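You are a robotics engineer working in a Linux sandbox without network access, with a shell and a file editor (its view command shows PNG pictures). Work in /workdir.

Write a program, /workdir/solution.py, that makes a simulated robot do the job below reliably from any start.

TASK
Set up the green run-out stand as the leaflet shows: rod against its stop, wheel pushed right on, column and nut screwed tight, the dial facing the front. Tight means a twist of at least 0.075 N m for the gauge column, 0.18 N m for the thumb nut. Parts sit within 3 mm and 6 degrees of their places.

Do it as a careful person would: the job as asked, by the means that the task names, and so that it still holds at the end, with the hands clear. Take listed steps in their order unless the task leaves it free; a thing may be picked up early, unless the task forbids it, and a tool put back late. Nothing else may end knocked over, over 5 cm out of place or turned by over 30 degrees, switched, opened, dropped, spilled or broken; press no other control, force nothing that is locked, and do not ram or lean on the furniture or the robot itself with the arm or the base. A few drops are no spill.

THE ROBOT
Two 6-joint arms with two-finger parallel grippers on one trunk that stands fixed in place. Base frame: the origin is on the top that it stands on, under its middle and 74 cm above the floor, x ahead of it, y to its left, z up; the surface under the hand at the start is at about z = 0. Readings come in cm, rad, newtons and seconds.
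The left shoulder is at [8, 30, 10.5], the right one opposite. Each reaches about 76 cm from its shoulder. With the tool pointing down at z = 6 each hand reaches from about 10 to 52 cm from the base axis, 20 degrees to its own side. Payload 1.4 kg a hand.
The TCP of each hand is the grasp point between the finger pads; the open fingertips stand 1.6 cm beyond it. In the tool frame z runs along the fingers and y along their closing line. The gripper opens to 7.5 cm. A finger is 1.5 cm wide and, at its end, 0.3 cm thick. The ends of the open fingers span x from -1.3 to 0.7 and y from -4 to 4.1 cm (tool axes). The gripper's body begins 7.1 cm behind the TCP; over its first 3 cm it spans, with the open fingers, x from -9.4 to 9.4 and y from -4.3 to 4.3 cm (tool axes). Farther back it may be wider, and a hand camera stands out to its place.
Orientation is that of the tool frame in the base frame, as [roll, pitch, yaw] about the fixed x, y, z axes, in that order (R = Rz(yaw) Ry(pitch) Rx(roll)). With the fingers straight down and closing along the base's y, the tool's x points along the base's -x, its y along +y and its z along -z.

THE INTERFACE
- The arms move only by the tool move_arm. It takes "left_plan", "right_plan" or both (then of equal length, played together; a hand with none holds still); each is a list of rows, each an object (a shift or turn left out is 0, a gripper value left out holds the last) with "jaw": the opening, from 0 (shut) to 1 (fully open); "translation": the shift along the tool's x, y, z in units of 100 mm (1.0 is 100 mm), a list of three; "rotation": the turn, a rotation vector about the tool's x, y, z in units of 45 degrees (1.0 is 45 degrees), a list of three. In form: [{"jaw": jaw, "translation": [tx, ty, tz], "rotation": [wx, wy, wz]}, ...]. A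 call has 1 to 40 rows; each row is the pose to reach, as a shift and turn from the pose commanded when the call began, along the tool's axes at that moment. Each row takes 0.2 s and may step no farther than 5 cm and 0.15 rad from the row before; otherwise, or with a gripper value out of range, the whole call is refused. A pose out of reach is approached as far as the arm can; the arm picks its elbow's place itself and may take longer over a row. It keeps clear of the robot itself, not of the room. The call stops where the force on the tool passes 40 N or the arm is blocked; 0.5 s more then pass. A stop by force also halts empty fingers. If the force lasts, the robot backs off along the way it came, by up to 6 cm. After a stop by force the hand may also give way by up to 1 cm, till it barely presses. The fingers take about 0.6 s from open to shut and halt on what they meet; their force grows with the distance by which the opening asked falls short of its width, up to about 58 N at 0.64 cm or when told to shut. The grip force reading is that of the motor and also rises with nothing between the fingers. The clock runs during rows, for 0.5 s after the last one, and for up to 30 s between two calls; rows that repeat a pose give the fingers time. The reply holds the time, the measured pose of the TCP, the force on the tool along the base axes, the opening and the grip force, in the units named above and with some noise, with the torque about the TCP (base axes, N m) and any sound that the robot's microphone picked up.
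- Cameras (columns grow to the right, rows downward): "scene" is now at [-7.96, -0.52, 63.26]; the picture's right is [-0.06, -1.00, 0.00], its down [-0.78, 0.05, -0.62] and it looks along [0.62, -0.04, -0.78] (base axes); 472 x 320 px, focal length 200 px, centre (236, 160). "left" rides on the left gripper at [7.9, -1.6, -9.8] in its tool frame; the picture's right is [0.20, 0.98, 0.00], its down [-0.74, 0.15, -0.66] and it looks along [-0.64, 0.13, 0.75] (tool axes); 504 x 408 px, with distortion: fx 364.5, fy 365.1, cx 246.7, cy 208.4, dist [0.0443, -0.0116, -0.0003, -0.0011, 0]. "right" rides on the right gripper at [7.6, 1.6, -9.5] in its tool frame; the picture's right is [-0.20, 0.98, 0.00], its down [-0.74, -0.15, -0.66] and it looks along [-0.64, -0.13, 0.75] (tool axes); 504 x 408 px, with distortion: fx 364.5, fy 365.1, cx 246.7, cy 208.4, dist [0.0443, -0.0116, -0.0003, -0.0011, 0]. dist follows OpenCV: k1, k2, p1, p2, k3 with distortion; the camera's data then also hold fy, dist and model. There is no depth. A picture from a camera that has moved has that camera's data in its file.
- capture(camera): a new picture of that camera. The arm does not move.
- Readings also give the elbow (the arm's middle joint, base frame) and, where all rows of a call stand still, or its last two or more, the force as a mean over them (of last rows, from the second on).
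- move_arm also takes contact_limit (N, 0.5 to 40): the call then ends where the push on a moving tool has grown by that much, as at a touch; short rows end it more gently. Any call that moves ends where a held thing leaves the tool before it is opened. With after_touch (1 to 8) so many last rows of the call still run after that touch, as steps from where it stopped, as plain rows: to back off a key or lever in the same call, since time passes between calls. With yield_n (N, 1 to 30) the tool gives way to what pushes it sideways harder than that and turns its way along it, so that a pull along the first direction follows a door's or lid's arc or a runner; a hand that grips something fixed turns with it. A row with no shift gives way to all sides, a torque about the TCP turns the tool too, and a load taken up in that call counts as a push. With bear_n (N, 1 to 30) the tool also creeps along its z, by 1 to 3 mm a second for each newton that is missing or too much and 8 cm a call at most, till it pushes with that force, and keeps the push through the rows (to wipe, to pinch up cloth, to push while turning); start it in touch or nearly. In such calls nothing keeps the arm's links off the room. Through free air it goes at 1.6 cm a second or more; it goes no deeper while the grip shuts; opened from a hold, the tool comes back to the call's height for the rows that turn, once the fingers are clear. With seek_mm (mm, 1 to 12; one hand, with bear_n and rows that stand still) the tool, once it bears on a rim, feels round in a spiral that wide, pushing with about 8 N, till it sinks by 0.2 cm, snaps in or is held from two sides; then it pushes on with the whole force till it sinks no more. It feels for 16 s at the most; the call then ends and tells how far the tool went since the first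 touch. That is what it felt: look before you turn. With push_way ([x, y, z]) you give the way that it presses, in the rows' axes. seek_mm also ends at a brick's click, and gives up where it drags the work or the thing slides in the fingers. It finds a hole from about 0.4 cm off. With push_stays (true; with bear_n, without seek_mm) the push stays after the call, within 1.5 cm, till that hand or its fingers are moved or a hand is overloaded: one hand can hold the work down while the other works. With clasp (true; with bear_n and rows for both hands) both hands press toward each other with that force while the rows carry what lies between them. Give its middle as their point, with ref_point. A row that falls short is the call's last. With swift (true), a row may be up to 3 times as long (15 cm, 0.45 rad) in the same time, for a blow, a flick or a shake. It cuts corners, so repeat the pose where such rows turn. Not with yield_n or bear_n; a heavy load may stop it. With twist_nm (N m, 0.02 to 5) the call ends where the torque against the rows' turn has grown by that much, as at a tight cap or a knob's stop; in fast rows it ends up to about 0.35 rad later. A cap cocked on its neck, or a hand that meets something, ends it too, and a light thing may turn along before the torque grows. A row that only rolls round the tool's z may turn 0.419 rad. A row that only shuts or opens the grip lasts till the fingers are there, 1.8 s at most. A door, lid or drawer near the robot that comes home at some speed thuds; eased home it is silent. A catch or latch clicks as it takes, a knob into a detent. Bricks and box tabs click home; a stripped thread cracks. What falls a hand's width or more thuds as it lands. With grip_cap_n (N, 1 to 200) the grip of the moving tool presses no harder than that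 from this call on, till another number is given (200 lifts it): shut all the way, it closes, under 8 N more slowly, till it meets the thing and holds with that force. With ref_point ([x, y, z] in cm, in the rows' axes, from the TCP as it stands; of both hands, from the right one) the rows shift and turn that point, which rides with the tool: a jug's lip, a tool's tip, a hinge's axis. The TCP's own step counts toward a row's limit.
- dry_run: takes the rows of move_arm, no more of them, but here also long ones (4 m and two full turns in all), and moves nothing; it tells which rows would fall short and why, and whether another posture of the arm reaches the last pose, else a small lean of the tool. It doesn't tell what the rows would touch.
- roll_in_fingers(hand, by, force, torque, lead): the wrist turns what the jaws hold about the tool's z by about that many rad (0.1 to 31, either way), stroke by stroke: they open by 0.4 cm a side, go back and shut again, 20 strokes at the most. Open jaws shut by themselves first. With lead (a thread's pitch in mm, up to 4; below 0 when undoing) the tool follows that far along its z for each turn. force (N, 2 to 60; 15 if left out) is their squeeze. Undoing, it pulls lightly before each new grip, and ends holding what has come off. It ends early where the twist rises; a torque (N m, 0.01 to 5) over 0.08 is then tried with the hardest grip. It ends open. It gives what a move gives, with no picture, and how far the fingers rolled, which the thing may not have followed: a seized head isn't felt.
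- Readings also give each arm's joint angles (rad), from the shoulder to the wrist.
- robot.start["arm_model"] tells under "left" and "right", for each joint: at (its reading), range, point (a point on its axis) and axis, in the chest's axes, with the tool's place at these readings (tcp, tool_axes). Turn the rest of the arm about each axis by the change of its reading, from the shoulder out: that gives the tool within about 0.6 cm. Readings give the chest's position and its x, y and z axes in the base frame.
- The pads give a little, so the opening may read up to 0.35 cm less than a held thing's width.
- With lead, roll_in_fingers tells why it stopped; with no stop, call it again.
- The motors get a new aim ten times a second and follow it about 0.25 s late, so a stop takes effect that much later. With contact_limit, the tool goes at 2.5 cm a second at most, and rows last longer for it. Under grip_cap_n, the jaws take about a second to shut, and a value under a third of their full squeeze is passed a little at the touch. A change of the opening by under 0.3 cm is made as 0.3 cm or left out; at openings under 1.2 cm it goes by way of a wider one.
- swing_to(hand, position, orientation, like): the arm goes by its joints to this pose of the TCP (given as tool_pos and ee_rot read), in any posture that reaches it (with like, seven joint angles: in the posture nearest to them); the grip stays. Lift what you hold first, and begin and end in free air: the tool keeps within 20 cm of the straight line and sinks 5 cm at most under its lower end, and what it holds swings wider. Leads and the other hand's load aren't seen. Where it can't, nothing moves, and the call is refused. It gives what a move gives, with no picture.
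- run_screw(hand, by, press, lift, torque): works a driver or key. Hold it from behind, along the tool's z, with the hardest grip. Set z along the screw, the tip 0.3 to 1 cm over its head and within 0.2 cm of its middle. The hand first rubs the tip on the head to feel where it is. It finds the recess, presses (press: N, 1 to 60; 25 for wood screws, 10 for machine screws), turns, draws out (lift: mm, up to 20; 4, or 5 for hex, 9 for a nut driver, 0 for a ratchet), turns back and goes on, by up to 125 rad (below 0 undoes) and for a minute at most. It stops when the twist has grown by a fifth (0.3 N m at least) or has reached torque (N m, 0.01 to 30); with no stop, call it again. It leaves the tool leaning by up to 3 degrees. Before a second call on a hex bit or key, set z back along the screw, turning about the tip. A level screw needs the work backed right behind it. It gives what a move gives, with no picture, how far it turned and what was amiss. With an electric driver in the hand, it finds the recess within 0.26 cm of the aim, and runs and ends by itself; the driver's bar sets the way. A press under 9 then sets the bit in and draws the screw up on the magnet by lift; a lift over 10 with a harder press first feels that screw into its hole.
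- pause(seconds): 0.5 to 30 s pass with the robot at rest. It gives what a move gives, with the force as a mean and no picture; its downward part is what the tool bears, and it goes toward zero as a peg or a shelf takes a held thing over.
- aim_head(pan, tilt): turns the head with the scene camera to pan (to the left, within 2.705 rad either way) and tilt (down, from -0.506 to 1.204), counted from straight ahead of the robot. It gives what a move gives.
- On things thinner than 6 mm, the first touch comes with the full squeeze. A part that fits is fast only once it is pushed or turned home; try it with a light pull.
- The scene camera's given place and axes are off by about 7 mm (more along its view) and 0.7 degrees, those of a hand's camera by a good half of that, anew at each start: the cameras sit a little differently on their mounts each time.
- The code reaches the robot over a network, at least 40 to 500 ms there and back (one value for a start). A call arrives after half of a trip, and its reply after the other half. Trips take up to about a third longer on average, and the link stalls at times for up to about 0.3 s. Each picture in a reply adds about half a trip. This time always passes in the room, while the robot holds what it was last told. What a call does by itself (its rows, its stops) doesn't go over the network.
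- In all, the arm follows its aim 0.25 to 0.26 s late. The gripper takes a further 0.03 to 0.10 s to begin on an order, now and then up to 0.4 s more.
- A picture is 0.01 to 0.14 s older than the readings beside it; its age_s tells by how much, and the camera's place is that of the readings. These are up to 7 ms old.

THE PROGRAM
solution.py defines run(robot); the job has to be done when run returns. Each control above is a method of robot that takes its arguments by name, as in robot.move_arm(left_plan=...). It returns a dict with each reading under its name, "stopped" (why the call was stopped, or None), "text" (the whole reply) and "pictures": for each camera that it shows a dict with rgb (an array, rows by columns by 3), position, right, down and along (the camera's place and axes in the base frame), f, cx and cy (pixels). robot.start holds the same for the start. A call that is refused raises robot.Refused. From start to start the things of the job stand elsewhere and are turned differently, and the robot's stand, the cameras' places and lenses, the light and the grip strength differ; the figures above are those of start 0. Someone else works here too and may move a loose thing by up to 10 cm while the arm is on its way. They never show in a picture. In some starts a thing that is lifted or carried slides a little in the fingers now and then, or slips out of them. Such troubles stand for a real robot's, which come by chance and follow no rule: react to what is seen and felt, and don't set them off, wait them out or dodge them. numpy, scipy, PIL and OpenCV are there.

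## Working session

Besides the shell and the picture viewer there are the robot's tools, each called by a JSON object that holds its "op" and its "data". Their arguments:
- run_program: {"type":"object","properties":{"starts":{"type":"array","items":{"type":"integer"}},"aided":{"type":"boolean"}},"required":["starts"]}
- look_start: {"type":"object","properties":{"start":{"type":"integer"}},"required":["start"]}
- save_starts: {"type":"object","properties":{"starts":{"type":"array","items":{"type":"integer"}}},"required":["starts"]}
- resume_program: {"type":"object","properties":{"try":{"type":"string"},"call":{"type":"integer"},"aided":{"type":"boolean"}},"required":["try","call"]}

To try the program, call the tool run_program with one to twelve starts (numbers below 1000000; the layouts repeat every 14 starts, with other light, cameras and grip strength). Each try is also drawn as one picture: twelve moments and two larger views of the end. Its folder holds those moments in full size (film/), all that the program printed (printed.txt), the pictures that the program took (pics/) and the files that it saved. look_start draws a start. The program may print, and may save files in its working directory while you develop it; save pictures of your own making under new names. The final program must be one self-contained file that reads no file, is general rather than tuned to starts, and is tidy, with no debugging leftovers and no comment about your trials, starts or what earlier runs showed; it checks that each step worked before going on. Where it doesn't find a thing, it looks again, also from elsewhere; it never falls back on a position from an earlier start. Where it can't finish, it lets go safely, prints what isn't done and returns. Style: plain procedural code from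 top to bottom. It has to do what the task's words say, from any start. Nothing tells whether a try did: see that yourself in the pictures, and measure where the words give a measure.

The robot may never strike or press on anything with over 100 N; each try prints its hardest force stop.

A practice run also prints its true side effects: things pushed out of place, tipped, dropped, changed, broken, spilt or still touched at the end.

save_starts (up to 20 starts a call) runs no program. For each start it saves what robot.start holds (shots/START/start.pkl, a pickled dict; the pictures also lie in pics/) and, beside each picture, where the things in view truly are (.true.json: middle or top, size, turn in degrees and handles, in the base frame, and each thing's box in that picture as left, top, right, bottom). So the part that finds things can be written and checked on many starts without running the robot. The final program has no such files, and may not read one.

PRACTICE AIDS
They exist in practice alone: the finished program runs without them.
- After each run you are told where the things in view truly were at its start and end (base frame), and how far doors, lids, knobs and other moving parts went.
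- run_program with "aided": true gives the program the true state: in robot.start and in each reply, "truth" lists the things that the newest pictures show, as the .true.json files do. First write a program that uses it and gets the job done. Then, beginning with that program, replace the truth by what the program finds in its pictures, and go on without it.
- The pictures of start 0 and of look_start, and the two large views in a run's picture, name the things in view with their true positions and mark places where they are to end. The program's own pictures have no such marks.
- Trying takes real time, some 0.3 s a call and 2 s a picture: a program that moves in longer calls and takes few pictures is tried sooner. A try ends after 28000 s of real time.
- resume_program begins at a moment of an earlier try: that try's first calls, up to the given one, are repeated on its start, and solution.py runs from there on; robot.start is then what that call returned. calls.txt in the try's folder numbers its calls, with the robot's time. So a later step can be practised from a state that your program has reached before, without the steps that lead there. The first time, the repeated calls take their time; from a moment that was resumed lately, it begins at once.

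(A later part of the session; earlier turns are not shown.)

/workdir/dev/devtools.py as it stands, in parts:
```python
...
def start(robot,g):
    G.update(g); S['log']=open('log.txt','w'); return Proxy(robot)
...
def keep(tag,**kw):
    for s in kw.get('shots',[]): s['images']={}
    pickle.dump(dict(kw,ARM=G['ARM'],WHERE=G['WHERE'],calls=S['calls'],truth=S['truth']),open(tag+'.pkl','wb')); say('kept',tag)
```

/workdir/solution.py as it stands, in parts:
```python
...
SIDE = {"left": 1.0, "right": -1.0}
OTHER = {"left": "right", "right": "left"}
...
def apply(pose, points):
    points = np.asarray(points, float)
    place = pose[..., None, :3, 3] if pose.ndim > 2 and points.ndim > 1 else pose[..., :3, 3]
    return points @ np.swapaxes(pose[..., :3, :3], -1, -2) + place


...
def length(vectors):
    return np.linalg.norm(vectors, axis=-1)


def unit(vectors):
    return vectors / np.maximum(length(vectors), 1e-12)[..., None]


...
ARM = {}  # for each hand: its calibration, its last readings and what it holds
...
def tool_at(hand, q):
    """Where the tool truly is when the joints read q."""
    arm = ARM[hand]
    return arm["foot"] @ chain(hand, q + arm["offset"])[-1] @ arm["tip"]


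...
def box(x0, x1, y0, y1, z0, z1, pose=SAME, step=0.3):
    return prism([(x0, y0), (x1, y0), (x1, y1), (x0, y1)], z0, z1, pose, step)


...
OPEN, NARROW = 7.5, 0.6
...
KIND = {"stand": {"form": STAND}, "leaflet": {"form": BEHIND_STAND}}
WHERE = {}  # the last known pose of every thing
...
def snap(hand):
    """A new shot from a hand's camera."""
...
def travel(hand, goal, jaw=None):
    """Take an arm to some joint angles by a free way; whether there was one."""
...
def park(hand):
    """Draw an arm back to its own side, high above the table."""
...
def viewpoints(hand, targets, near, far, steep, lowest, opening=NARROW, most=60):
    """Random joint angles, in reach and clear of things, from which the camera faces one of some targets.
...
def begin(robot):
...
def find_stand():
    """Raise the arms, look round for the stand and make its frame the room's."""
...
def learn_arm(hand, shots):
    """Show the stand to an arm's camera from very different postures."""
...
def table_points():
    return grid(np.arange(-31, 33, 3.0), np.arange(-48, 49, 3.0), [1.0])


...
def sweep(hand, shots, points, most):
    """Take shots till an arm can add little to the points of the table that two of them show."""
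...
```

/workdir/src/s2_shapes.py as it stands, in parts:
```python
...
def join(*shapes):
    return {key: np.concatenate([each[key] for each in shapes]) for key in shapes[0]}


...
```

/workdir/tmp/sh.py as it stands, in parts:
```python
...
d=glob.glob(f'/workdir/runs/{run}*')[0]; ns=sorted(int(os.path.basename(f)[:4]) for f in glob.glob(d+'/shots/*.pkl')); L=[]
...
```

```bash
cd /workdir && cat src/s6_calibrate.py src/s9_main.py build.py dev/devtools.py
```

```text
# ---------------------------------------------------------------- calibration

# How far an arm's foot, joint zeros and tool may be from what the readings say.
ARM_SPREAD = np.array([2.5, 2.5, 1, 0.02, 0.02, 0.05, 0.05, 0.02, 0.02, 0.06, 0.06, 0.06, 0.5, 0.5, 0.5, 0.005, 0.005, 0.005])
VIEW_SPREAD = np.array([0.05, 0.05, 0.05, 0.0015, 0.0015, 0.0015])


def begin(robot):
    LINK["robot"] = robot
    WHERE.clear()
    for hand in SIDE:
        mount = inv(read_pose(robot.start, hand)) @ read_camera(robot.start["pictures"][hand])
        ARM[hand] = {"given mount": mount, "mount": mount, "first foot": at(-30, 0) @ foot(hand), "views": [], "holds": None}
        set_errors(hand, np.zeros(len(ARM_SPREAD)))
    take_in(robot.start)
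    for arm in ARM.values():
        arm["aim"] = arm["q"]


def set_errors(hand, errors):
    ARM[hand].update(errors=errors, foot=ARM[hand]["first foot"] @ twist(errors[:6]), offset=errors[6:12], tip=twist(errors[12:]))


def finger_outline(opening):
    """The edges of the fingers that the camera sees against the table."""
    outer = [(0.592, 0.279, 1.603), (0.61, 0.763, -1.207), (0.644, 2.191, -4.7)]
    inner = [(-0.442, 0.013, 1.6), (-1.754, 0.013, 0.163), (-4.943, 0.224, -3.399)]
    pairs = [*zip(outer, outer[1:]), ((0.582, 0.245, 1.6), (0.52, 0.035, 1.6))]
    if opening > 3.5:
        pairs += zip(inner, inner[1:])
    return join(*[line(*apply(flip @ at(0, opening / 2), [0.92 * a + 0.08 * b, 0.08 * a + 0.92 * b]), 0.25)
                  for a, b in np.array(pairs) for flip in (SAME, MIRROR)])


def find_mount(hand, shots):
    """Find from its own fingers how the camera sits on the hand."""
    seen = inv(ARM[hand]["given mount"])
    forms = [finger_outline(shot["arms"][hand][1]) for shot in shots]
    shifts = grid(np.arange(-1.2, 1.21, 0.06), np.arange(-1.2, 1.21, 0.06), np.arange(-1.5, 1.6, 0.3))
    score = sum(agreement(shot, form, seen, shifts, blur=1.5)[0] for shot, form in zip(shots, forms))
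    terms = [(shot, form, lambda x: twist(x) @ seen, None) for shot, form in zip(shots, forms)]
    x, _, good, counts = fit(terms, [0.3, 0.3, 0.5] + [0.006] * 3, (5, 4, 3, 2, 2), np.r_[shifts[score.argmax()], 0, 0, 0])
    DEV.say("mount", hand, x, good, counts)  #dev
    if good.sum() > max(0.7 * counts.sum(), 60):
        ARM[hand].update(mount=inv(twist(x) @ seen), mounted=True)


def spot_stand(shots):
    """A rough pose of the stand from the green that the shots show on the table, and its score."""
    xs, ys = np.arange(-35, 40, 0.5), np.arange(-65, 65, 0.5)
    points = grid(xs, ys, [PLATE])
    votes = np.zeros((len(xs), len(ys)), np.float32)
    for shot in shots:
        pixels = project(shot, apply(inv(shot["camera"]), points)).reshape(len(xs), len(ys), 2)
        seen = in_sight(shot, points, screens(shot, tuple(WHERE))).reshape(votes.shape)
        votes += (2 * sample(coloured(shot, "green"), pixels) - 1) * seen
    cells, best = grid(np.arange(-22, 22.1, 0.5), np.arange(-22, 22.1, 0.5), [0]), (0, None)
    for yaw in np.radians(np.arange(-30, 31, 3)):
        x, y, _ = apply(turn(Z, -yaw), cells).T
        pattern = np.select([(abs(x) < 3.5) & (abs(y) < 10), (abs(x - 4) < 8.6) & (abs(y) < 16),
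                             (abs(x - 4) < 13) & (abs(y) < 20)], [-1, 1, -0.3]).reshape(89, 89)
        score = cv2.filter2D(np.clip(votes, -1, 1), -1, pattern.astype(np.float32), borderType=cv2.BORDER_CONSTANT)
        i, j = np.unravel_index(score.argmax(), score.shape)
        if score[i, j] > best[0]:
            best = score[i, j], at(xs[i], ys[j]) @ turn(Z, yaw)
    return best


def sight_stand(shot, rough):
    """Fix a shot's camera on the stand's edges and keep it for the calibration; whether that worked."""
    bodies = screens(shot, ("stand",))
    starts = [inv(shot["camera"])]
    if rough:
        found = spot_stand([shot])[1]
        starts += [] if found is None else [starts[0] @ found]
        green = dict(shot, images={}, rgb=np.repeat(150 * coloured(shot, "green")[..., None], 3, 2))
        starts = [start @ twist(fit([(green, STAND_OUTLINE, lambda x: start @ twist(x), bodies)],
                                    [3] * 3 + [0.1] * 3, (20, 14, 10, 6, 4))[0]) for start in starts]
    for start in starts:
        x, information, good, counts = fit([(shot, STAND, lambda x: inv(twist(x)) @ start, bodies)],
                                           [1.5] * 3 + [0.05] * 3, (8, 5, 3, 2, 2))
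        DEV.say("stand", shot["hand"], rough, good, counts, untwist(inv(shot["camera"]) @ inv(start) @ twist(x)))  #dev
        if good[0] > max(120, 0.72 * counts[0]):
            shot.update(camera=inv(start) @ twist(x), sighted=True)
            noise = np.linalg.inv(information + np.eye(6)) + np.diag(VIEW_SPREAD ** 2)
            ARM[shot["hand"]]["views"].append((shot["arms"][shot["hand"]][0], shot["camera"], np.linalg.inv(np.linalg.cholesky(noise))))
            return True
    return False


def calibrate(hand):
    """Fit an arm's errors to the places from which its camera has seen the stand."""
    arm = ARM[hand]
    q, cameras, scales = (np.array(each) for each in zip(*arm["views"]))

    def misses(errors):
        set_errors(hand, errors)
        return (scales @ untwist(inv(cameras) @ tool_at(hand, q) @ arm["mount"])[..., None])[..., 0]

    errors = arm["errors"]
    for attempt in range(6):
        miss = misses(errors)
        weight = np.repeat(1 / (1 + (length(miss) / 6) ** 2 * (attempt > 2)), 6)
        rows = np.array([(misses(errors + step) - miss).ravel() / 1e-5 for step in 1e-5 * np.eye(len(errors))])
        errors = errors - np.linalg.solve(rows * weight @ rows.T + np.diag(ARM_SPREAD ** -2),
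                                          rows @ (weight * miss.ravel()) + errors / ARM_SPREAD ** 2)
    set_errors(hand, errors)
    DEV.say("calibrated", hand, len(q), length(miss).round(1))  #dev


def renew(shots):
    """Give shots that did not show the stand their camera's place by the newest calibration."""
    for shot in shots:
        if not shot.get("sighted"):
            shot["camera"] = tool_at(shot["hand"], shot["arms"][shot["hand"]][0]) @ ARM[shot["hand"]]["mount"]


def find_stand():
    """Raise the arms, look round for the stand and make its frame the room's."""
    WHERE["leaflet"] = SAME
    for hand, arm in ARM.items():
        up = np.array([arm["q"][0], 0.0, 1.3, 1.5, np.pi / 2, 0])
        drive(hand, list(joint_path(hand, [arm["q"], arm["q"] - (0, 0.25, 0, 0, 0, 0), up], 4.0)))
        park(hand)
    shots = []
    for attempt in range(3):
        for hand, side in SIDE.items():
            own = []
            for y, opening in ((24, OPEN), (10, 4.5), (-2, NARROW)):
                choices = viewpoints(hand, (2 - 6 * attempt, side * y, 2), 32, 45, 0.68, 17, OPEN)
                for q in sorted(choices, key=lambda q: length(q - ARM[hand]["q"]))[:3]:
                    if travel(hand, q, jaw=opening):
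                        own.append(snap(hand))
                        break
            park(hand)
            if not ARM[hand].get("mounted"):
                find_mount(hand, own)
            shots += own
        renew(shots)
        score, pose = spot_stand(shots)
        DEV.say("spot", score, untwist(pose))  #dev
        if score > 900 and all(arm.get("mounted") for arm in ARM.values()):
            break
    else:
        raise Trouble("the green stand is nowhere to be seen")
    for hand, arm in ARM.items():
        arm["first foot"] = inv(pose) @ arm["first foot"]
        set_errors(hand, arm["errors"])
    WHERE["stand"] = SAME
    renew(shots)
    return shots


def learn_arm(hand, shots):
    """Show the stand to an arm's camera from very different postures."""
    arm, tried = ARM[hand], []
    for attempt in range(24):
        if len(arm["views"]) >= 11:
            break
        choices = viewpoints(hand, [(3, -5, 2), (3, 0, 2), (3, 5, 2)], 22, 50, 0.62, 15.5)
        if not len(choices):
            break
        known = np.array([view[0] for view in arm["views"]] + tried + [arm["q"]])
        novelty = length((choices[:, None] - known) * (2, 2, 2, 2, 1.5, 0.6)).min(1)
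        tried.append(choices[(novelty - 0.12 * length(choices - arm["q"])).argmax()])
        if travel(hand, tried[-1], jaw=NARROW):
            shots.append(snap(hand))
            if (len(arm["views"]) > 2 and sight_stand(shots[-1], False)) or sight_stand(shots[-1], True):
                calibrate(hand)
                renew(shots)
    for shot in shots:
        if shot["hand"] == hand and not shot.get("sighted"):
            sight_stand(shot, False)
    if len(arm["views"]) < 6:
        raise Trouble(f"the {hand} camera cannot make out the stand")
    calibrate(hand)
    renew(shots)


def table_points():
    return grid(np.arange(-31, 33, 3.0), np.arange(-48, 49, 3.0), [1.0])


def covers(shot, points, bodies):
    """Whether a shot shows points of the table from near enough and steeply enough."""
    ways = shot["camera"][:3, 3] - points
    return (length(ways) < 55) & (unit(ways)[:, 2] > 0.45) & in_sight(shot, points, bodies)


def sweep(hand, shots, points, most):
    """Take shots till an arm can add little to the points of the table that two of them show."""
    for _ in range(most):
        wanting = 2 - np.minimum(sum(covers(shot, points, screens(shot, ("leaflet",))) * 1 for shot in shots), 2)
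        mine = length(points - ARM[hand]["foot"][:3, 3]) < length(points - ARM[OTHER[hand]]["foot"][:3, 3]) + 10
        wanting = wanting * mine
        if wanting.sum() < 10:
            return
        choices = viewpoints(hand, points[wanting > 0], 28, 48, 0.6, 15.5)
        views = [pretend(hand, q, shots[0]) for q in choices]
        gains = np.array([wanting @ covers(view, points, screens(view, ("leaflet",))) for view in views])
        if gains.max(initial=0) < 10:
            return
        if travel(hand, choices[gains.argmax()]):
            shots.append(snap(hand))
            DEV.say("sweep", hand, gains.max(), wanting.sum())  #dev
            if sight_stand(shots[-1], False):
                calibrate(hand)
                renew(shots)


def run(robot):
    robot = DEV.start(robot, globals())  #dev
    begin(robot)
    shots = find_stand()
    for hand in SIDE:
        learn_arm(hand, shots)
        sweep(hand, shots, table_points(), 10)
        park(hand)
    DEV.keep("survey", shots=shots)  #dev
import glob,sys,re
src=''.join(open(f).read() for f in sorted(glob.glob('/workdir/src/s*.py')))
if 'final' in sys.argv:
    src=''.join(l for l in src.splitlines(True) if not l.rstrip().endswith('#dev'))
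    assert 'DEV' not in src
else:
    src=src.replace('import cv2\n','import sys; sys.path.insert(0,"/workdir/dev"); import devtools as DEV\nimport cv2\n',1)
open('/workdir/solution.py','w').write(src); compile(src,'solution.py','exec'); print(len(src.splitlines()),'lines')
import sys, os, pickle, time, numpy as np, cv2
np.set_printoptions(precision=3,suppress=True,linewidth=200)
G={}; S=dict(calls=0,t=0,pics=0,truth={},log=None)
def say(*a):
    print(f"[{S['calls']} {S['t']:.0f}s cpu{time.process_time():.0f}]",*[round(float(x),3) if isinstance(x,(float,np.floating)) else x for x in a],file=S['log'] or sys.stdout,flush=True)
class Proxy:
    def __init__(s,r): s._r=r; s.start=r.start; s.Refused=r.Refused; note(r.start)
    def __getattr__(s,k):
        f=getattr(s._r,k)
        def call(**kw):
            r=f(**kw); S['calls']+=1; note(r); return r
        return call
def note(r):
    S['t']=r.get('time',S['t']); S['reply']={k:v for k,v in r.items() if k!='pictures'}
    for t in r.get('truth') or []: S['truth'][t['name']]=t
    if r.get('truth'): S['now']=r['truth']
def start(robot,g):
    G.update(g); S['log']=open('log.txt','w'); return Proxy(robot)
def shot(s):
    S['pics']+=1; s['n']=S['calls']; s['truth']=S.get('now')
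    os.makedirs('shots',exist_ok=True)
    pickle.dump(({k:v for k,v in s.items() if k!='images'},dict(G['WHERE']),slim()),open(f"shots/{S['calls']:04d}.pkl",'wb'))
def slim(): return {h:{k:v for k,v in a.items() if k!='views'} for h,a in G['ARM'].items()}
def moved(h,path,r):
    A=G['ARM'][h]; t=G['tool'](h); m=G['untwist'](G['inv'](t)@G['tool_at'](h,path[-1])); extra=[l for l in r['text'].split('\n') if not l.startswith(('time','left_','right_','chest','head','left joints','right joints'))]
    say(' mv',h[0],len(path),t[:3,3].round(2),'lag',(t[:3,:3]@m[:3]).round(2),(t[:3,:3]@m[3:]),'F',A['force'],'T',A['torque'],'w',A['opening'],r[h+'_gripper_force'],r['stopped'] or '',*extra)
def keep(tag,**kw):
    for s in kw.get('shots',[]): s['images']={}
    pickle.dump(dict(kw,ARM=G['ARM'],WHERE=G['WHERE'],calls=S['calls'],truth=S['truth']),open(tag+'.pkl','wb')); say('kept',tag)
```

View /workdir/start0/pics/000_scene.png

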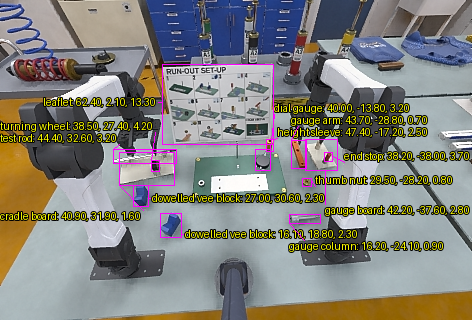

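```bash
cd /workdir && ls dev tmp runs shots | head -120; cat tmp/sh.py; python - <<'E'
import json,glob
for f in sorted(glob.glob('shots/0/pics/*.true.json'))[:3]:
    print(f); d=json.load(open(f))
    for t in (d if isinstance(d,list) else d.get('things',d)): print(t)
E
```

```text
dev:
__pycache__
devtools.py
err3.py
err4.py
err5.py
errmodel.py
errmodel2.py
fingba.py
harness.py
kin.py
parts0.py
standba.py
trackall.py
truestand.py
vis.py

runs:
002_start1
003_start0
004_start0
004_start6
005_start12
005_start7
006_start0
006_start1
006_start11
006_start6
006_start8
007_start0
008_start0
008_start12
008_start4

shots:
0
1
10
11
12
13
2
3
4
5
6
7
8
9

tmp:
a.png
b.png
cal.pkl
crop.py
fing.pkl
fing.py
fing2.py
m0.png
m1.png
m2.png
m3.png
mm.py
mont.py
sh.py
sm.py
stand.pkl
t.py
import sys,pickle,cv2,numpy as np,glob,os
# sh.py run scale cols [-o] [-c x0,y0,x1,y1] n...   (-o: overlay known things)
sys.path.insert(0,'/workdir'); import solution as S
a=sys.argv[1:]; run=a.pop(0); sc=float(a.pop(0)); cols=int(a.pop(0)); ov='-o' in a; a=[x for x in a if x!='-o']; cr=None
if '-c' in a: i=a.index('-c'); cr=a[i+1]; del a[i:i+2]
d=glob.glob(f'/workdir/runs/{run}*')[0]; ns=sorted(int(os.path.basename(f)[:4]) for f in glob.glob(d+'/shots/*.pkl')); L=[]
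for x in a:
    if '-' in x: lo,hi=map(int,x.split('-')); L+=[n for n in ns if lo<=n<=hi]
    else: L.append(int(x))
ims=[]
for n in L:
    s,W,A=pickle.load(open(f'{d}/shots/{n:04d}.pkl','rb')); s['images']={}; S.ARM.update(A); S.WHERE.clear(); S.WHERE.update(W)
    im=cv2.resize(s['rgb'][:,:,::-1],None,fx=sc,fy=sc,interpolation=cv2.INTER_CUBIC if sc>=1 else cv2.INTER_AREA)
    if ov:
        for k,M in W.items():
            for p in S.outline(s,S.KIND[k]['form'],S.inv(s['camera'])@M,S.screens(s,(k,)))[1]: cv2.circle(im,tuple(int(x) for x in ((p+.5)*sc-.5)*8),4,(0,0,255),-1,cv2.LINE_AA,3)
    im=im[::-1,::-1].copy()
    if cr and cr[0].isdigit(): x0,y0,x1,y1=(int(int(v)*sc) for v in cr.split(',')); im=im[y0:y1,x0:x1].copy()
    elif cr:
        k,half=cr.split(','); half=int(int(half)*sc); u,v=S.project(s,S.apply(S.inv(s['camera'])@W[k],S.KIND[k]['middle'])); im=cv2.getRectSubPix(im,(2*half,2*half),(round((503-u)*sc)+.5,round((407-v)*sc)+.5))
    cv2.putText(im,f"{n}{s['hand'][0]}",(3,14),0,0.5,(0,0,255),1); ims.append(im)
while len(ims)%cols: ims.append(ims[0]*0)
cv2.imwrite('/workdir/tmp/a.png',np.vstack([np.hstack(ims[i:i+cols]) for i in range(0,len(ims),cols)])); print(L)
shots/0/pics/000_left.true.json
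{'name': 'dowelled vee block', 'centre': [16.1, 18.8, 2.3], 'size': [2.6, 5.6, 4.6], 'yaw': 64.0, 'tilt': 0, 'foot_top_z': [0.0, 4.6]}
{'name': 'dowelled vee block', 'centre': [27.0, 30.6, 2.3], 'size': [2.6, 5.6, 4.6], 'yaw': 95.0, 'tilt': 0, 'foot_top_z': [0.0, 4.6]}
{'name': 'end stop', 'centre': [38.2, -38.0, 3.7], 'size': [1.6, 1.6, 5.1], 'yaw': -84.0, 'tilt': 0, 'foot_top_z': [1.1, 6.2]}
{'name': 'test rod', 'centre': [44.4, 32.6, 3.2], 'size': [24.0, 1.2, 1.3], 'yaw': -79.0, 'tilt': 0, 'foot_top_z': [2.6, 3.8], 'box': [59, 175, 477, 201]}
{'name': 'turning wheel', 'centre': [38.5, 27.4, 4.2], 'size': [1.8, 4.0, 4.0], 'yaw': -79.0, 'tilt': 0, 'foot_top_z': [2.2, 6.2], 'box': [167, 30, 218, 131]}
{'name': 'height sleeve', 'centre': [47.4, -17.2, 2.5], 'size': [2.6, 2.6, 5.0], 'yaw': -88.0, 'tilt': 0, 'foot_top_z': [0.0, 5.0]}
{'name': 'gauge arm', 'centre': [43.7, -28.8, 0.7], 'size': [2.2, 14.1, 1.4], 'yaw': -90.0, 'tilt': 0, 'foot_top_z': [0.0, 1.4]}
{'name': 'dial gauge', 'centre': [40.0, -13.8, 3.2], 'size': [5.2, 2.0, 10.9], 'yaw': -112.0, 'tilt': 90, 'foot_top_z': [2.2, 4.2]}
{'name': 'gauge column', 'centre': [16.2, -24.1, 0.9], 'size': [2.6, 2.6, 10.2], 'yaw': -147.0, 'tilt': 96, 'foot_top_z': [-1.2, 3.0]}
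{'name': 'thumb nut', 'centre': [29.5, -28.2, 0.8], 'size': [2.8, 2.8, 1.6], 'yaw': 48.0, 'tilt': 0, 'foot_top_z': [0.0, 1.6]}
{'name': 'cradle board', 'centre': [40.9, 31.9, 1.6], 'size': [20.0, 12.0, 3.3], 'yaw': -79.0, 'tilt': 0, 'foot_top_z': [0.0, 3.3], 'box': [63, -4, 498, 179]}
{'name': 'gauge board', 'centre': [42.2, -37.6, 2.8], 'size': [8.0, 13.0, 5.6], 'yaw': -84.0, 'tilt': 0, 'foot_top_z': [0.0, 5.6]}
{'name': 'leaflet', 'centre': [62.4, 2.1, 13.3], 'size': [42.0, 19.3, 26.5], 'yaw': -90.0, 'tilt': 0, 'foot_top_z': [0.0, 26.5], 'box': [-15, 211, 118, 352]}
shots/0/pics/000_right.true.json
{'name': 'dowelled vee block', 'centre': [16.1, 18.8, 2.3], 'size': [2.6, 5.6, 4.6], 'yaw': 64.0, 'tilt': 0, 'foot_top_z': [0.0, 4.6]}
{'name': 'dowelled vee block', 'centre': [27.0, 30.6, 2.3], 'size': [2.6, 5.6, 4.6], 'yaw': 95.0, 'tilt': 0, 'foot_top_z': [0.0, 4.6]}
{'name': 'end stop', 'centre': [38.2, -38.0, 3.7], 'size': [1.6, 1.6, 5.1], 'yaw': -84.0, 'tilt': 0, 'foot_top_z': [1.1, 6.2], 'box': [65, 96, 117, 149]}
{'name': 'test rod', 'centre': [44.4, 32.6, 3.2], 'size': [24.0, 1.2, 1.3], 'yaw': -79.0, 'tilt': 0, 'foot_top_z': [2.6, 3.8]}
{'name': 'turning wheel', 'centre': [38.5, 27.4, 4.2], 'size': [1.8, 4.0, 4.0], 'yaw': -79.0, 'tilt': 0, 'foot_top_z': [2.2, 6.2]}
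{'name': 'height sleeve', 'centre': [47.4, -17.2, 2.5], 'size': [2.6, 2.6, 5.0], 'yaw': -88.0, 'tilt': 0, 'foot_top_z': [0.0, 5.0], 'box': [417, 152, 495, 223]}
{'name': 'gauge arm', 'centre': [43.7, -28.8, 0.7], 'size': [2.2, 14.1, 1.4], 'yaw': -90.0, 'tilt': 0, 'foot_top_z': [0.0, 1.4], 'box': [236, 39, 300, 240]}
{'name': 'dial gauge', 'centre': [40.0, -13.8, 3.2], 'size': [5.2, 2.0, 10.9], 'yaw': -112.0, 'tilt': 90, 'foot_top_z': [2.2, 4.2], 'box': [485, 19, 508, 157]}
{'name': 'gauge column', 'centre': [16.2, -24.1, 0.9], 'size': [2.6, 2.6, 10.2], 'yaw': -147.0, 'tilt': 96, 'foot_top_z': [-1.2, 3.0]}
{'name': 'thumb nut', 'centre': [29.5, -28.2, 0.8], 'size': [2.8, 2.8, 1.6], 'yaw': 48.0, 'tilt': 0, 'foot_top_z': [0.0, 1.6]}
{'name': 'cradle board', 'centre': [40.9, 31.9, 1.6], 'size': [20.0, 12.0, 3.3], 'yaw': -79.0, 'tilt': 0, 'foot_top_z': [0.0, 3.3]}
{'name': 'gauge board', 'centre': [42.2, -37.6, 2.8], 'size': [8.0, 13.0, 5.6], 'yaw': -84.0, 'tilt': 0, 'foot_top_z': [0.0, 5.6], 'box': [30, 36, 226, 231]}
{'name': 'leaflet', 'centre': [62.4, 2.1, 13.3], 'size': [42.0, 19.3, 26.5], 'yaw': -90.0, 'tilt': 0, 'foot_top_z': [0.0, 26.5], 'box': [438, 217, 508, 421]}
shots/0/pics/000_scene.true.json
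{'name': 'dowelled vee block', 'centre': [16.1, 18.8, 2.3], 'size': [2.6, 5.6, 4.6], 'yaw': 64.0, 'tilt': 0, 'foot_top_z': [0.0, 4.6], 'box': [160, 213, 181, 237]}
{'name': 'dowelled vee block', 'centre': [27.0, 30.6, 2.3], 'size': [2.6, 5.6, 4.6], 'yaw': 95.0, 'tilt': 0, 'foot_top_z': [0.0, 4.6], 'box': [133, 185, 148, 206]}
{'name': 'end stop', 'centre': [38.2, -38.0, 3.7], 'size': [1.6, 1.6, 5.1], 'yaw': -84.0, 'tilt': 0, 'foot_top_z': [1.1, 6.2], 'box': [324, 152, 332, 161]}
{'name': 'test rod', 'centre': [44.4, 32.6, 3.2], 'size': [24.0, 1.2, 1.3], 'yaw': -79.0, 'tilt': 0, 'foot_top_z': [2.6, 3.8], 'box': [113, 149, 176, 163]}
{'name': 'turning wheel', 'centre': [38.5, 27.4, 4.2], 'size': [1.8, 4.0, 4.0], 'yaw': -79.0, 'tilt': 0, 'foot_top_z': [2.2, 6.2], 'box': [151, 160, 159, 171]}
{'name': 'height sleeve', 'centre': [47.4, -17.2, 2.5], 'size': [2.6, 2.6, 5.0], 'yaw': -88.0, 'tilt': 0, 'foot_top_z': [0.0, 5.0], 'box': [266, 139, 273, 151]}
{'name': 'gauge arm', 'centre': [43.7, -28.8, 0.7], 'size': [2.2, 14.1, 1.4], 'yaw': -90.0, 'tilt': 0, 'foot_top_z': [0.0, 1.4], 'box': [291, 140, 306, 168]}
{'name': 'dial gauge', 'centre': [40.0, -13.8, 3.2], 'size': [5.2, 2.0, 10.9], 'yaw': -112.0, 'tilt': 90, 'foot_top_z': [2.2, 4.2], 'box': [255, 149, 270, 170]}
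{'name': 'gauge column', 'centre': [16.2, -24.1, 0.9], 'size': [2.6, 2.6, 10.2], 'yaw': -147.0, 'tilt': 96, 'foot_top_z': [-1.2, 3.0], 'box': [289, 214, 320, 223]}
{'name': 'thumb nut', 'centre': [29.5, -28.2, 0.8], 'size': [2.8, 2.8, 1.6], 'yaw': 48.0, 'tilt': 0, 'foot_top_z': [0.0, 1.6], 'box': [302, 178, 311, 186]}
{'name': 'cradle board', 'centre': [40.9, 31.9, 1.6], 'size': [20.0, 12.0, 3.3], 'yaw': -79.0, 'tilt': 0, 'foot_top_z': [0.0, 3.3], 'box': [119, 152, 174, 185]}
{'name': 'gauge board', 'centre': [42.2, -37.6, 2.8], 'size': [8.0, 13.0, 5.6], 'yaw': -84.0, 'tilt': 0, 'foot_top_z': [0.0, 5.6], 'box': [305, 139, 337, 170]}
{'name': 'leaflet', 'centre': [62.4, 2.1, 13.3], 'size': [42.0, 19.3, 26.5], 'yaw': -90.0, 'tilt': 0, 'foot_top_z': [0.0, 26.5], 'box': [162, 64, 273, 144]}
```

```bash
cd /workdir && python build.py && cat dev/parts0.py | head -60; sed -n 1,80p dev/standba.py; cat tmp/crop.py tmp/sm.py
```

```text
951 lines
from vis import *
XZ=T(np.array([[0,0,1.],[1,0,0],[0,1,0]]))   # polygon (y, z), extruded along x
def vee(g): a,zv=g['a'],g['zv']; L,H,W=g['L'],g['H'],g['W']; return prism([(0,0),(L,0),(L,H),(a,H),(0,zv),(-a,H),(-L,H),(-L,0)][1:],-W,W,XZ,parts=([0,1,2,3,6],[0,3,4,5,6]))
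def sleeve(g): return join(lathe([(g['r'],0),(g['r'],g['h']-g['c']),(g['r']-g['c'],g['h'])],skip=(2,)),ring(g['b'],g['h']))
def arm(g): return join(box(g['x0'],g['x1'],-g['w'],g['w'],0,g['h']),ring(g['r0'],g['h']),ring(g['r1'],g['h'],at(g['xd'],0)),ring(g['r2'],g['h'],at(g['xp'],0)))
def nut(g): return join(lathe([(g['r'],0),(g['r'],g['h']-g['c']),(g['r']-g['c'],g['h'])],skip=(1,)),ring(g['b'],g['h']))
G=dict(vee=dict(a=1.9,zv=2.7,L=2.8,H=4.6,W=1.3),sleeve=dict(r=1.3,h=5,c=.03,b=.63),arm=dict(x0=-8.2,x1=5.9,w=1.1,h=1.4,r0=.63,r1=.45,r2=.35,xd=-7,xp=4.6),nut=dict(r=1.4,h=1.6,c=.08,b=.45))
from vis import *; import pickle,sys
np.set_printoptions(precision=3,suppress=True,linewidth=170)
G0=dict(x0=-5,x1=13,y0=-16.5,y1=16.5,c=.2,z0=0,px=3.4,py=10,pz=2.21,dx=1.7,dy=7,dr=.29,dh=.92,dc=.12,by=13.3,br=1.02,bh=1.53,bb=.5,sx=7,sr=.37,sh=1.22,gx=11.6,gr=.3,gh=9.1,wx0=-3.9,wx1=11.9,wy=15.4,wr=.73,wz=2.25)
def stand(g,coarse=False):
    globals().update(g); Z=2.2
    L=[slab(x0,x1,y0,y1,z0,Z,c)]
    C=[(px,py,pz),(px,-py,pz),(-px,-py,pz),(-px,py,pz)]
    L+=[line(C[i],C[i-1],.4) for i in range(4)]
    if coarse: return join(*L)
    L+=[lathe([(dr,Z),(dr,Z+dh-dc),(dr-dc,Z+dh)],at(a*dx,b*dy),skip=(1,)) for a in(1,-1) for b in (1,-1)]
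    L+=[lathe([(br,Z),(br,Z+bh)],at(0,by),skip=(0,)),lathe([(sr,Z),(sr,Z+sh-.1),(sr-.1,Z+sh)],at(sx,0),skip=(1,)),lathe([(gr,Z),(gr,Z+gh-.2),(gr-.12,Z+gh)],at(gx,0),skip=(1,))]
    L+=[join(ring(wr,wz,at(a,b*wy)),piece(solids=[[(a+.6*np.cos(t),b*wy+.6*np.sin(t),z) for t in np.arange(6)*np.pi/3 for z in (2.2,2.8)]])) for a in (wx0,wx1) for b in (1,-1)]
    return join(*L)
def find(pic,C,mask,yaws=np.radians(np.arange(-24,25,3))):
    xs=np.arange(5,65,.5); ys=np.arange(-55,60,.5); X,Y=np.meshgrid(xs,ys,indexing='ij'); Q=apply(inv(C),np.stack([X,Y,0*X+2.2],-1))
    v=np.where(mask,0,green(pic)*2-1.).astype(np.float32); v[[0,-1]]=0; v[:,[0,-1]]=0
    o=pick(v,project(pic,Q))*(Q[...,2]>3); best=(-1e9,)
    u=np.arange(-44,45)*.5; A,B=np.meshgrid(u,u,indexing='ij')
    for a in yaws:
        x=np.cos(a)*A+np.sin(a)*B; y=-np.sin(a)*A+np.cos(a)*B
        t=np.where((abs(x)<3.5)&(abs(y)<10),-1,np.where((abs(x-4)<8.6)&(abs(y)<16),1,np.where((abs(x-4)<13)&(abs(y)<20),-.3,0))).astype(np.float32)
        r=cv2.filter2D(o.astype(np.float32),-1,t,borderType=cv2.BORDER_CONSTANT); i,j=np.unravel_index(r.argmax(),r.shape)
        best=max(best,(r[i,j],xs[i],ys[j],a))
    return best[0],T(rz(best[3]),(best[1],best[2],0))
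def track(s,model,cm):
    pic=s['pic']; h=s['cam']; C=campose(pic); mt=inv(pose(s['read'],h))@C
    mask=finger_mask(pic,mt,s['read'][h+'_grip_width'],10); sc,B=find(pic,C,mask); M=inv(C)@B
    sg=[3,3,3,.1,.1,.1]
    f=fit([(as_pic(pic,green(pic)),cm,lambda x:M@twist(x),(),mask)],np.zeros(6),sg,(20,14,10,6,4))
    f=fit([(pic,model,lambda x:M@twist(x),(),mask)],f['x'],sg,(5,3,2,2))
    return dict(s,mask=mask,M=M@twist(f['x']),f=f,sc=sc)
def ba(V,g,mk,keys,its=(3,2,2,2),sig=[3,3,3,.1,.1,.1],free=None):
    for reach in its:
        model=mk(g); pert=[mk(dict(g,**{k:g[k]+1e-3})) for k in keys]; A=np.eye(len(keys))*4.; b=np.zeros(len(keys)); keep=[]; rs=[]
        for v in V:
            pic,M=v['pic'],v['M']; P,uv,n,ok=visible(pic,model,M,v.get('blockers',()),v['mask']); idx=np.nonzero(ok)[0]
            off,gg=nearest_edges(pic,uv[ok],n[ok],reach); idx=idx[gg>0]; r=-off[gg>0]; w=np.minimum(gg[gg>0]/8,1)/(1+(r/max(reach/3,.6))**2)**2; eye=inv(M)[:3,3]; rs.append(r)
            d=lambda M2,P2: ((project(pic,apply(M2,P2[idx]))-uv[idx])*n[idx]).sum(1)
            Jp=np.stack([d(M@twist(1e-4*e),P)/1e-4 for e in np.eye(6)],1); cols=[]
            for m in pert:
                P2=samples(m,eye)[0]; cols.append(d(M,P2)/1e-3 if len(P2)==len(P) else 0*r)
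            Jg=np.stack(cols,1); Hp=np.linalg.inv(Jp.T@(Jp*w[:,None])+np.diag(1/np.square(sig))); Hx=Jp.T@(Jg*w[:,None]); bp=Jp.T@(w*r)
            A+=Jg.T@(Jg*w[:,None])-Hx.T@Hp@Hx; b+=Jg.T@(w*r)-Hx.T@Hp@bp; keep.append((Hp,Hx,bp))
        dg=-np.linalg.solve(A,b); g=dict(g,**{k:g[k]+x for k,x in zip(keys,dg)})
        for v,(Hp,Hx,bp) in zip(V,keep): v['M']=v['M']@twist(-Hp@(bp+Hx@dg)); v['H']=np.linalg.inv(Hp)
        print(reach,'med',np.median(np.abs(np.concatenate(rs))).round(3))
    print({k:round(float(v),3) for k,v in g.items()})
    return g
if __name__=='__main__':
    g=dict(G0); V=[]; model=stand(g); cm=stand(g,True)
    for run in ('004_start0','004_start6'):
        for s in pickle.load(open(f'/workdir/runs/{run}/shots.pkl','rb')):
            if s['tag']=='cal':
                v=track(s,model,cm); v['run']=run; V.append(v)
                for k in ('gx','gy','hsv'): v['pic'].pop(k,0)
    print([round(v['f']['good']/v['f']['total'],2) for v in V])
    keys=[k for k in g if k not in('dy','dc','pz')]
    g=ba(V,g,stand,keys,(6,5,4,3,3,2,2))
    model=stand(g); ims=[draw(V[i]['pic'],[(model,V[i]['M'])],2,V[i]['mask']) for i in (3,18,33,52)]
    cv2.imwrite('/workdir/tmp/a.png',np.vstack([np.hstack(ims[:2]),np.hstack(ims[2:])]))
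    for v in V:
        for k in ('gx','gy','hsv'): v['pic'].pop(k,0)
    pickle.dump((V,g),open('/workdir/tmp/stand.pkl','wb'))
import sys; sys.path.insert(0,'/workdir/dev')
from vis import *; import pickle
# crop.py name half scale cols run:idx...
name=sys.argv[1]; half=int(sys.argv[2]); sc=float(sys.argv[3]); cols=int(sys.argv[4]); ims=[]
for a in sys.argv[5:]:
    run,ix=a.split(':'); S=[s for s in pickle.load(open(f'/workdir/runs/{run}/shots.pkl','rb')) if s['tag']==name]
    for i in map(int,ix.split(',')):
        if i>=len(S): continue
        s=S[i]; t=[t for t in s['truth'] if t['name']==name][0]; u,v=project(s['pic'],apply(inv(campose(s['pic'])),t['centre']))
        im=cv2.getRectSubPix(s['pic']['rgb'],(2*half,2*half),(round(u)+.5,round(v)+.5))[::-1,::-1,::-1]
        ims.append(cv2.resize(im,None,fx=sc,fy=sc,interpolation=cv2.INTER_CUBIC))
while len(ims)%cols: ims.append(ims[0]*0)
cv2.imwrite('/workdir/tmp/a.png',np.vstack([np.hstack(ims[i:i+cols]) for i in range(0,len(ims),cols)]))
import sys,cv2,numpy as np,pickle
# sm.py pkl scale cols crop(x0,y0,x1,y1|-) idx/tags...
S=pickle.load(open(sys.argv[1],'rb')); sc=float(sys.argv[2]); cols=int(sys.argv[3]); cr=sys.argv[4]
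idx=[]
for a in sys.argv[5:]:
    idx+= [int(a)] if a.lstrip('-').isdigit() else [i for i,s in enumerate(S) if a in s['tag']]
ims=[]
for i in idx:
    im=S[i]['pic']['rgb'][::-1,::-1,::-1]
    if cr!='-': x0,y0,x1,y1=map(int,cr.split(',')); im=im[y0:y1,x0:x1]
    im=cv2.resize(im,None,fx=sc,fy=sc,interpolation=cv2.INTER_CUBIC if sc>=1 else cv2.INTER_AREA)
    cv2.putText(im,f"{i} {S[i]['tag']}",(3,14),0,0.5,(0,0,255),1); ims.append(im)
while len(ims)%cols: ims.append(ims[0]*0)
cv2.imwrite('/workdir/tmp/a.png',np.vstack([np.hstack(ims[i:i+cols]) for i in range(0,len(ims),cols)]))
```

```bash
cd /workdir && python - <<'E'
import json,glob
short={'dowelled vee block':'vee','end stop':'stop','test rod':'rod','turning wheel':'wheel','height sleeve':'slv','gauge arm':'arm','dial gauge':'dial','gauge column':'col','thumb nut':'nut','cradle board':'crad','gauge board':'gb','leaflet':'leaf'}
for n in range(14):
    T={}
    for f in sorted(glob.glob(f'shots/{n}/pics/*.true.json')):
        d=json.load(open(f))
        for t in (d if isinstance(d,list) else d.get('things',d)): T[(t['name'],tuple(t['centre']))]=t
    print(n,' '.join(f"{short.get(k[0],k[0])}({k[1][0]:.0f},{k[1][1]:.0f},{k[1][2]:.1f}|{t['yaw']:.0f}"+(f"/{t['tilt']}" if t['tilt'] else '')+')' for k,t in T.items()))
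E
```

```text
0 vee(16,19,2.3|64) vee(27,31,2.3|95) stop(38,-38,3.7|-84) rod(44,33,3.2|-79) wheel(38,27,4.2|-79) slv(47,-17,2.5|-88) arm(44,-29,0.7|-90) dial(40,-14,3.2|-112/90) col(16,-24,0.9|-147/96) nut(30,-28,0.8|48) crad(41,32,1.6|-79) gb(42,-38,2.8|-84) leaf(62,2,13.3|-90)
1 vee(17,8,2.3|19) vee(15,20,2.3|17) stop(42,-23,3.7|-122) rod(43,38,3.2|-101) wheel(36,35,4.2|-101) slv(8,-15,2.5|155) arm(20,-6,0.7|-12) dial(51,-36,2.6|23/90) col(30,-28,1.0|42/97) nut(28,-18,0.8|-93) gb(45,-25,2.8|-122) crad(40,39,1.6|-101) leaf(61,11,13.3|-89)
2 vee(54,43,2.3|150) vee(16,49,2.3|4) stop(29,-22,3.7|-86) rod(39,45,3.2|-83) wheel(33,40,4.2|-83) slv(31,-30,2.5|-89) arm(43,-1,0.7|-1) dial(38,-12,1.0|-136/90) col(12,-7,0.9|172/96) nut(22,-15,0.8|-105) gb(33,-22,2.8|-86) crad(36,44,1.6|-83) leaf(57,11,13.3|-90)
3 vee(14,12,2.3|40) vee(15,20,2.3|-67) stop(44,-34,3.6|-121) rod(41,28,3.2|-72) wheel(36,22,4.2|-72) slv(41,-42,2.5|176) arm(12,-10,0.7|-139) dial(48,-7,1.4|111/77) col(19,-34,0.9|-140/96) nut(20,-20,0.8|-73) crad(38,27,1.6|-72) gb(46,-32,2.8|-75) leaf(63,-4,13.3|-89)
4 rod(47,12,3.2|-101) leaf(56,-29,13.3|-88) crad(44,12,1.6|-101)
5 stop(45,-22,3.6|141) rod(41,47,3.2|-115) gb(47,-23,2.8|-104) crad(38,48,1.6|-115) leaf(60,6,13.3|-93)
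6 vee(19,15,2.3|166) vee(29,42,2.3|-22) stop(28,-39,3.7|-89) rod(42,26,3.2|-96) wheel(35,22,4.2|-96) slv(38,-27,2.5|89) arm(48,10,0.7|-4) dial(46,-32,1.0|153/90) col(21,-20,5.1|-110) nut(24,-29,0.8|-33) crad(38,26,1.6|-96) gb(32,-39,2.8|-89) leaf(62,-6,13.3|-90)
7 vee(48,10,2.3|-155) vee(14,0,2.3|64) stop(36,-34,3.7|-80) rod(32,32,3.2|-78) wheel(26,27,4.2|-78) slv(30,-31,2.5|-172) arm(41,-20,0.7|-81) dial(37,-20,2.4|58/104) col(14,-23,0.9|-137/96) nut(20,-7,0.8|99) gb(40,-34,2.8|-80) crad(29,32,1.6|-78) leaf(62,1,13.3|-90)
8 vee(6,10,2.3|-65) vee(17,32,2.3|101) stop(28,-34,3.7|-96) rod(47,38,3.2|-74) wheel(42,33,4.2|-74) slv(44,-30,2.5|-85) arm(37,-18,0.7|-88) dial(46,-18,2.1|142/100) col(28,-26,5.1|-114) nut(16,-14,0.8|-52) crad(44,38,1.6|-74) gb(32,-34,2.8|-96) leaf(60,-4,13.3|-93)
9 vee(47,-1,2.3|-164) vee(22,39,2.3|-158) stop(31,-36,3.6|89) rod(50,31,3.2|-98) wheel(42,28,4.2|-98) slv(47,-35,2.5|180) arm(19,-3,0.7|-165) dial(13,-25,2.0|106/70) col(19,-21,5.1|-73) nut(17,-14,0.8|-65) gb(37,-36,2.8|-94) crad(46,32,1.6|-98) leaf(63,-4,13.3|-90)
10 vee(25,26,2.3|174) vee(14,-2,2.3|33) stop(33,-33,3.7|-75) rod(44,36,3.2|-89) wheel(38,31,4.2|-89) slv(3,-17,2.5|-4) arm(34,-21,0.7|-90) dial(32,-27,1.9|7/87) col(16,-21,1.0|-135/97) nut(15,-12,0.8|-85) gb(37,-32,2.8|-75) crad(41,35,1.6|-89) leaf(54,-4,13.3|-92)
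11 vee(25,37,2.3|97) vee(18,18,2.3|19) stop(36,-24,3.6|-139) rod(42,42,3.2|-93) wheel(35,38,4.2|-93) slv(31,-37,2.5|-121) arm(49,-29,0.7|3) dial(45,-22,2.1|-90/83) col(17,-20,1.0|-136/97) nut(18,-7,0.8|111) gb(38,-26,2.8|-90) crad(38,42,1.6|-93) leaf(62,-2,13.3|-90)
12 vee(15,58,2.3|-127) vee(28,54,2.3|59) stop(42,-5,3.7|-98) rod(42,58,3.2|-89) wheel(36,54,4.2|-89) slv(29,5,2.5|-88) arm(14,17,0.7|-152) dial(12,-3,1.0|-67/90) col(20,-1,0.9|-162/96) nut(39,4,0.8|-75) crad(39,58,1.6|-89) gb(46,-6,2.8|-98)
13 vee(60,18,2.3|2) vee(9,9,2.3|-61) stop(35,-33,3.7|-99) rod(40,32,3.2|-61) wheel(36,25,4.2|-61) arm(9,-13,0.7|-44) dial(14,-31,1.0|-23/90) col(27,-33,5.1|-73) nut(34,-25,0.8|-63) gb(39,-34,2.8|-99) crad(37,30,1.6|-61) leaf(60,-15,13.3|-85)
```

```bash
cd /workdir && export OMP_NUM_THREADS=1 OPENBLAS_NUM_THREADS=1 && python - <<'E'
import pickle
for r in ('005_start7','005_start12','006_start0','006_start1','006_start6','006_start8','006_start11'):
    try: S=pickle.load(open(f'runs/{r}/shots.pkl','rb'))
    except Exception as e: print(r,e); continue
    from collections import Counter
    print(r,Counter(s['tag'] for s in S))
E
python tmp/crop.py "dial gauge" 110 2 3 006_start0:0,2,4 006_start1:0,2,4 006_start8:0,2,4
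```

```text
005_start7 Counter({'jaw': 10, 'grip': 6, 'dowelled vee block': 6, 'turning wheel': 6, 'test rod': 6, 'end stop': 6, 'height sleeve': 6, 'dial gauge': 6})
005_start12 [Errno 2] No such file or directory: 'runs/005_start12/shots.pkl'
006_start0 Counter({'cal': 36, 'jaw': 8, 'dial gauge': 8, 'gauge arm': 3, 'thumb nut': 3})
006_start1 Counter({'cal': 36, 'jaw': 8, 'gauge arm': 3, 'thumb nut': 3})
006_start6 Counter({'cal': 36, 'jaw': 8, 'gauge column': 5, 'dial gauge': 3, 'thumb nut': 3})
006_start8 Counter({'cal': 36, 'jaw': 8, 'dial gauge': 7, 'gauge column': 7, 'gauge arm': 3, 'thumb nut': 3})
006_start11 Counter({'cal': 36, 'jaw': 8, 'dial gauge': 8, 'thumb nut': 3})
```

View /workdir/tmp/a.png

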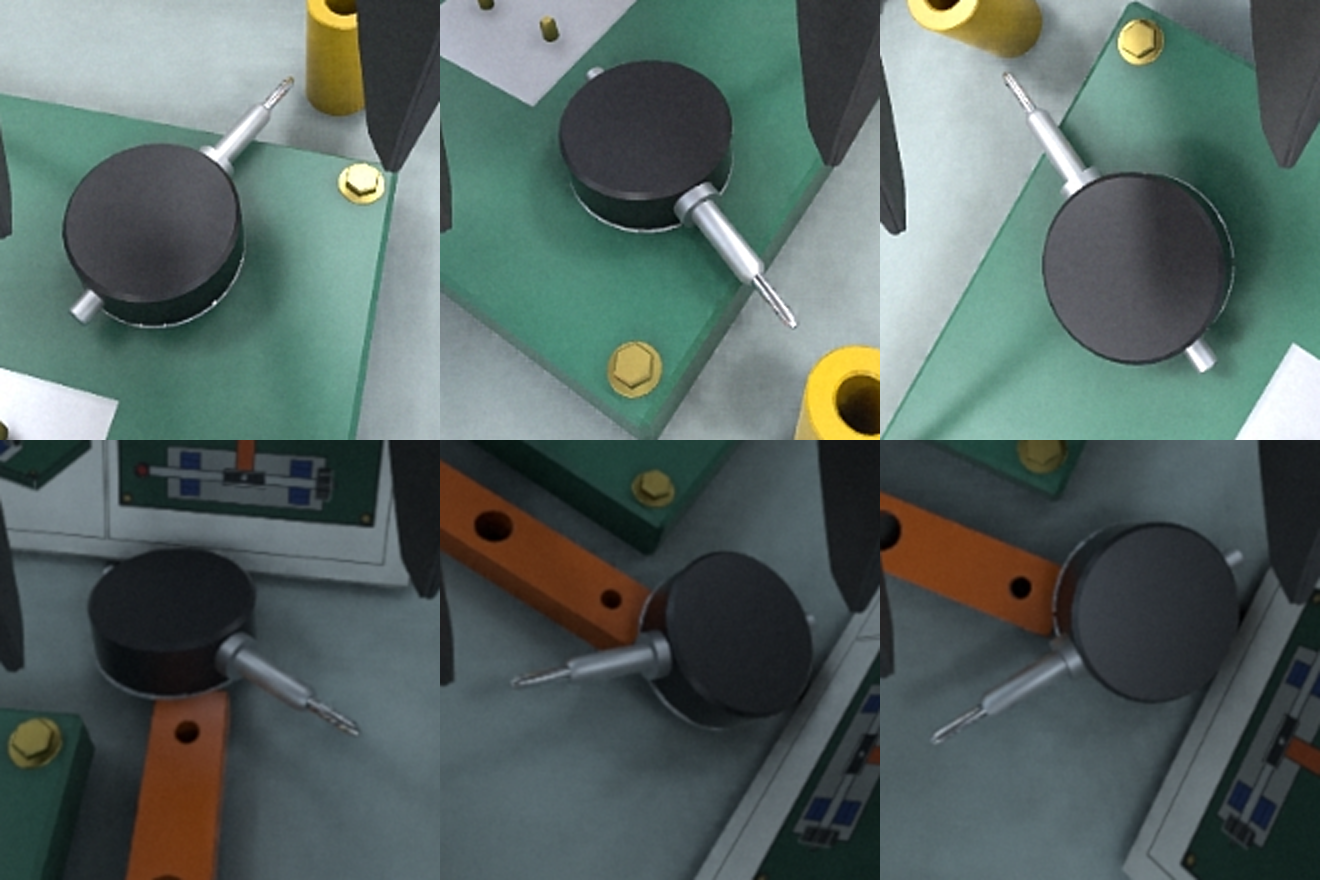

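```bash
cd /workdir && cat > build.py <<'E'
import glob,sys,re
files=sorted(glob.glob('/workdir/src/s*.py'))
for a in sys.argv[1:]:
    if a.endswith('.py'): files.append(a)
src=''.join(open(f).read() for f in files)
if 'final' in sys.argv:
    src=''.join(l for l in src.splitlines(True) if not l.rstrip().endswith('#dev'))
    assert 'DEV' not in src
else:
    src=src.replace('import cv2\n','import sys; sys.path.insert(0,"/workdir/dev"); import devtools as DEV\nimport cv2\n',1)
out='/workdir/lib.py' if 'lib' in sys.argv else '/workdir/solution.py'
open(out,'w').write(src); compile(src,'solution.py','exec'); print(len(src.splitlines()),'lines')
if 'lib' not in sys.argv and 'final' not in sys.argv: open('/workdir/lib.py','w').write(src)
E
sed -i 's/import solution as S/import lib as S/' tmp/sh.py
python - <<'E'
import re
s=open('/workdir/dev/devtools.py').read()
s=s.replace("""    for t in r.get('truth') or []: S['truth'][t['name']]=t
""","""    vees=[]
    for t in r.get('truth') or []:
        k=SHORT.get(t['name'],t['name'])
        if k=='vee': vees.append(t)
        else: S['truth'][k]=t
    d=lambda t,k: np.linalg.norm(np.subtract(t['centre'],S['truth'][k]['centre'])) if k in S['truth'] else 8
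    if len(vees)==2: S['truth']['vee'],S['truth']['vee2']=vees
    elif vees: S['truth'][min(('vee','vee2'),key=lambda k:d(vees[0],k))]=vees[0]
""")
s=s.replace("def say(","""SHORT={'dowelled vee block':'vee','end stop':'stop','test rod':'rod','turning wheel':'wheel','height sleeve':'sleeve','gauge arm':'arm','dial gauge':'dial','gauge column':'column','thumb nut':'nut','cradle board':'cradle','gauge board':'board','leaflet':'leaflet'}
def base(ARM):
    l,r=(ARM[h]['foot'][:3,3] for h in ('left','right')); y=l-r; y[2]=0; y/=np.linalg.norm(y); x=np.cross(y,[0,0,1]); B=np.eye(4); B[:3,0]=x; B[:3,1]=y; B[:2,3]=((l+r)/2-6*x)[:2]; return B
def true_box(t,B):
    a=np.radians(t['yaw']); M=np.eye(4); M[:2,:2]=[[np.cos(a),-np.sin(a)],[np.sin(a),np.cos(a)]]; M[:3,3]=t['centre']; return B@M
def say(""",1)
open('/workdir/dev/devtools.py','w').write(s)
E
cat > dev/main_close.py <<'E'

def run(robot):
    robot = DEV.start(robot, globals())
    begin(robot)
    shots = find_stand()
    for hand in SIDE:
        learn_arm(hand, shots)
        sweep(hand, shots, table_points(), 10)
        park(hand)
    DEV.keep("survey", shots=shots)
    close = []
    def obstacles():
        B = DEV.base(ARM)
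        for k, t in DEV.S['truth'].items():
            if k == 'leaflet': continue
            s = np.array(t['size']) / 2
            if t['tilt'] > 30: s = np.array([s.max(), s.max(), t['foot_top_z'][1] - t['centre'][2]])
            KIND[k] = {'form': box(-s[0], s[0], -s[1], s[1], -s[2], s[2], step=5)}
            WHERE[k] = DEV.true_box(t, B)
    for hand in SIDE:
        for k in ('vee', 'wheel', 'rod', 'cradle', 'stop', 'board', 'sleeve', 'arm', 'dial', 'column', 'nut'):
            obstacles()
            if k not in WHERE: continue
            p = WHERE[k][:3, 3]
            if length(p - ARM[hand]['foot'][:3, 3]) > length(p - ARM[OTHER[hand]]['foot'][:3, 3]): continue
            seen = []
            for n in range(2 if k in ('cradle', 'board', 'sleeve', 'nut', 'arm') else 3):
                obstacles()
                p = WHERE[k][:3, 3]
                if k == 'rod' and n < 2: p = apply(WHERE[k], ((10, -10)[n], 0, 0))
                far = 8 * (k in ('cradle', 'board'))
                qs = viewpoints(hand, p, 19 + far, 23 + far, 0.55, 9.5, OPEN)
                if not len(qs): continue
                ways = unit((tool_at(hand, qs) @ ARM[hand]['mount'])[:, :3, 3] - p)
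                gain = (length(ways[:, None] - np.array(seen)).min(1) if seen else 0) - 0.1 * length(qs - ARM[hand]['q'])
                if travel(hand, qs[gain.argmax()], jaw=OPEN):
                    seen.append(ways[gain.argmax()])
                    close.append(snap(hand)); close[-1]['tag'] = k; close[-1]['true'] = dict(DEV.S['truth'])
        park(hand)
    DEV.keep("close", shots=close)
E
python build.py dev/main_close.py
```

```text
991 lines
```

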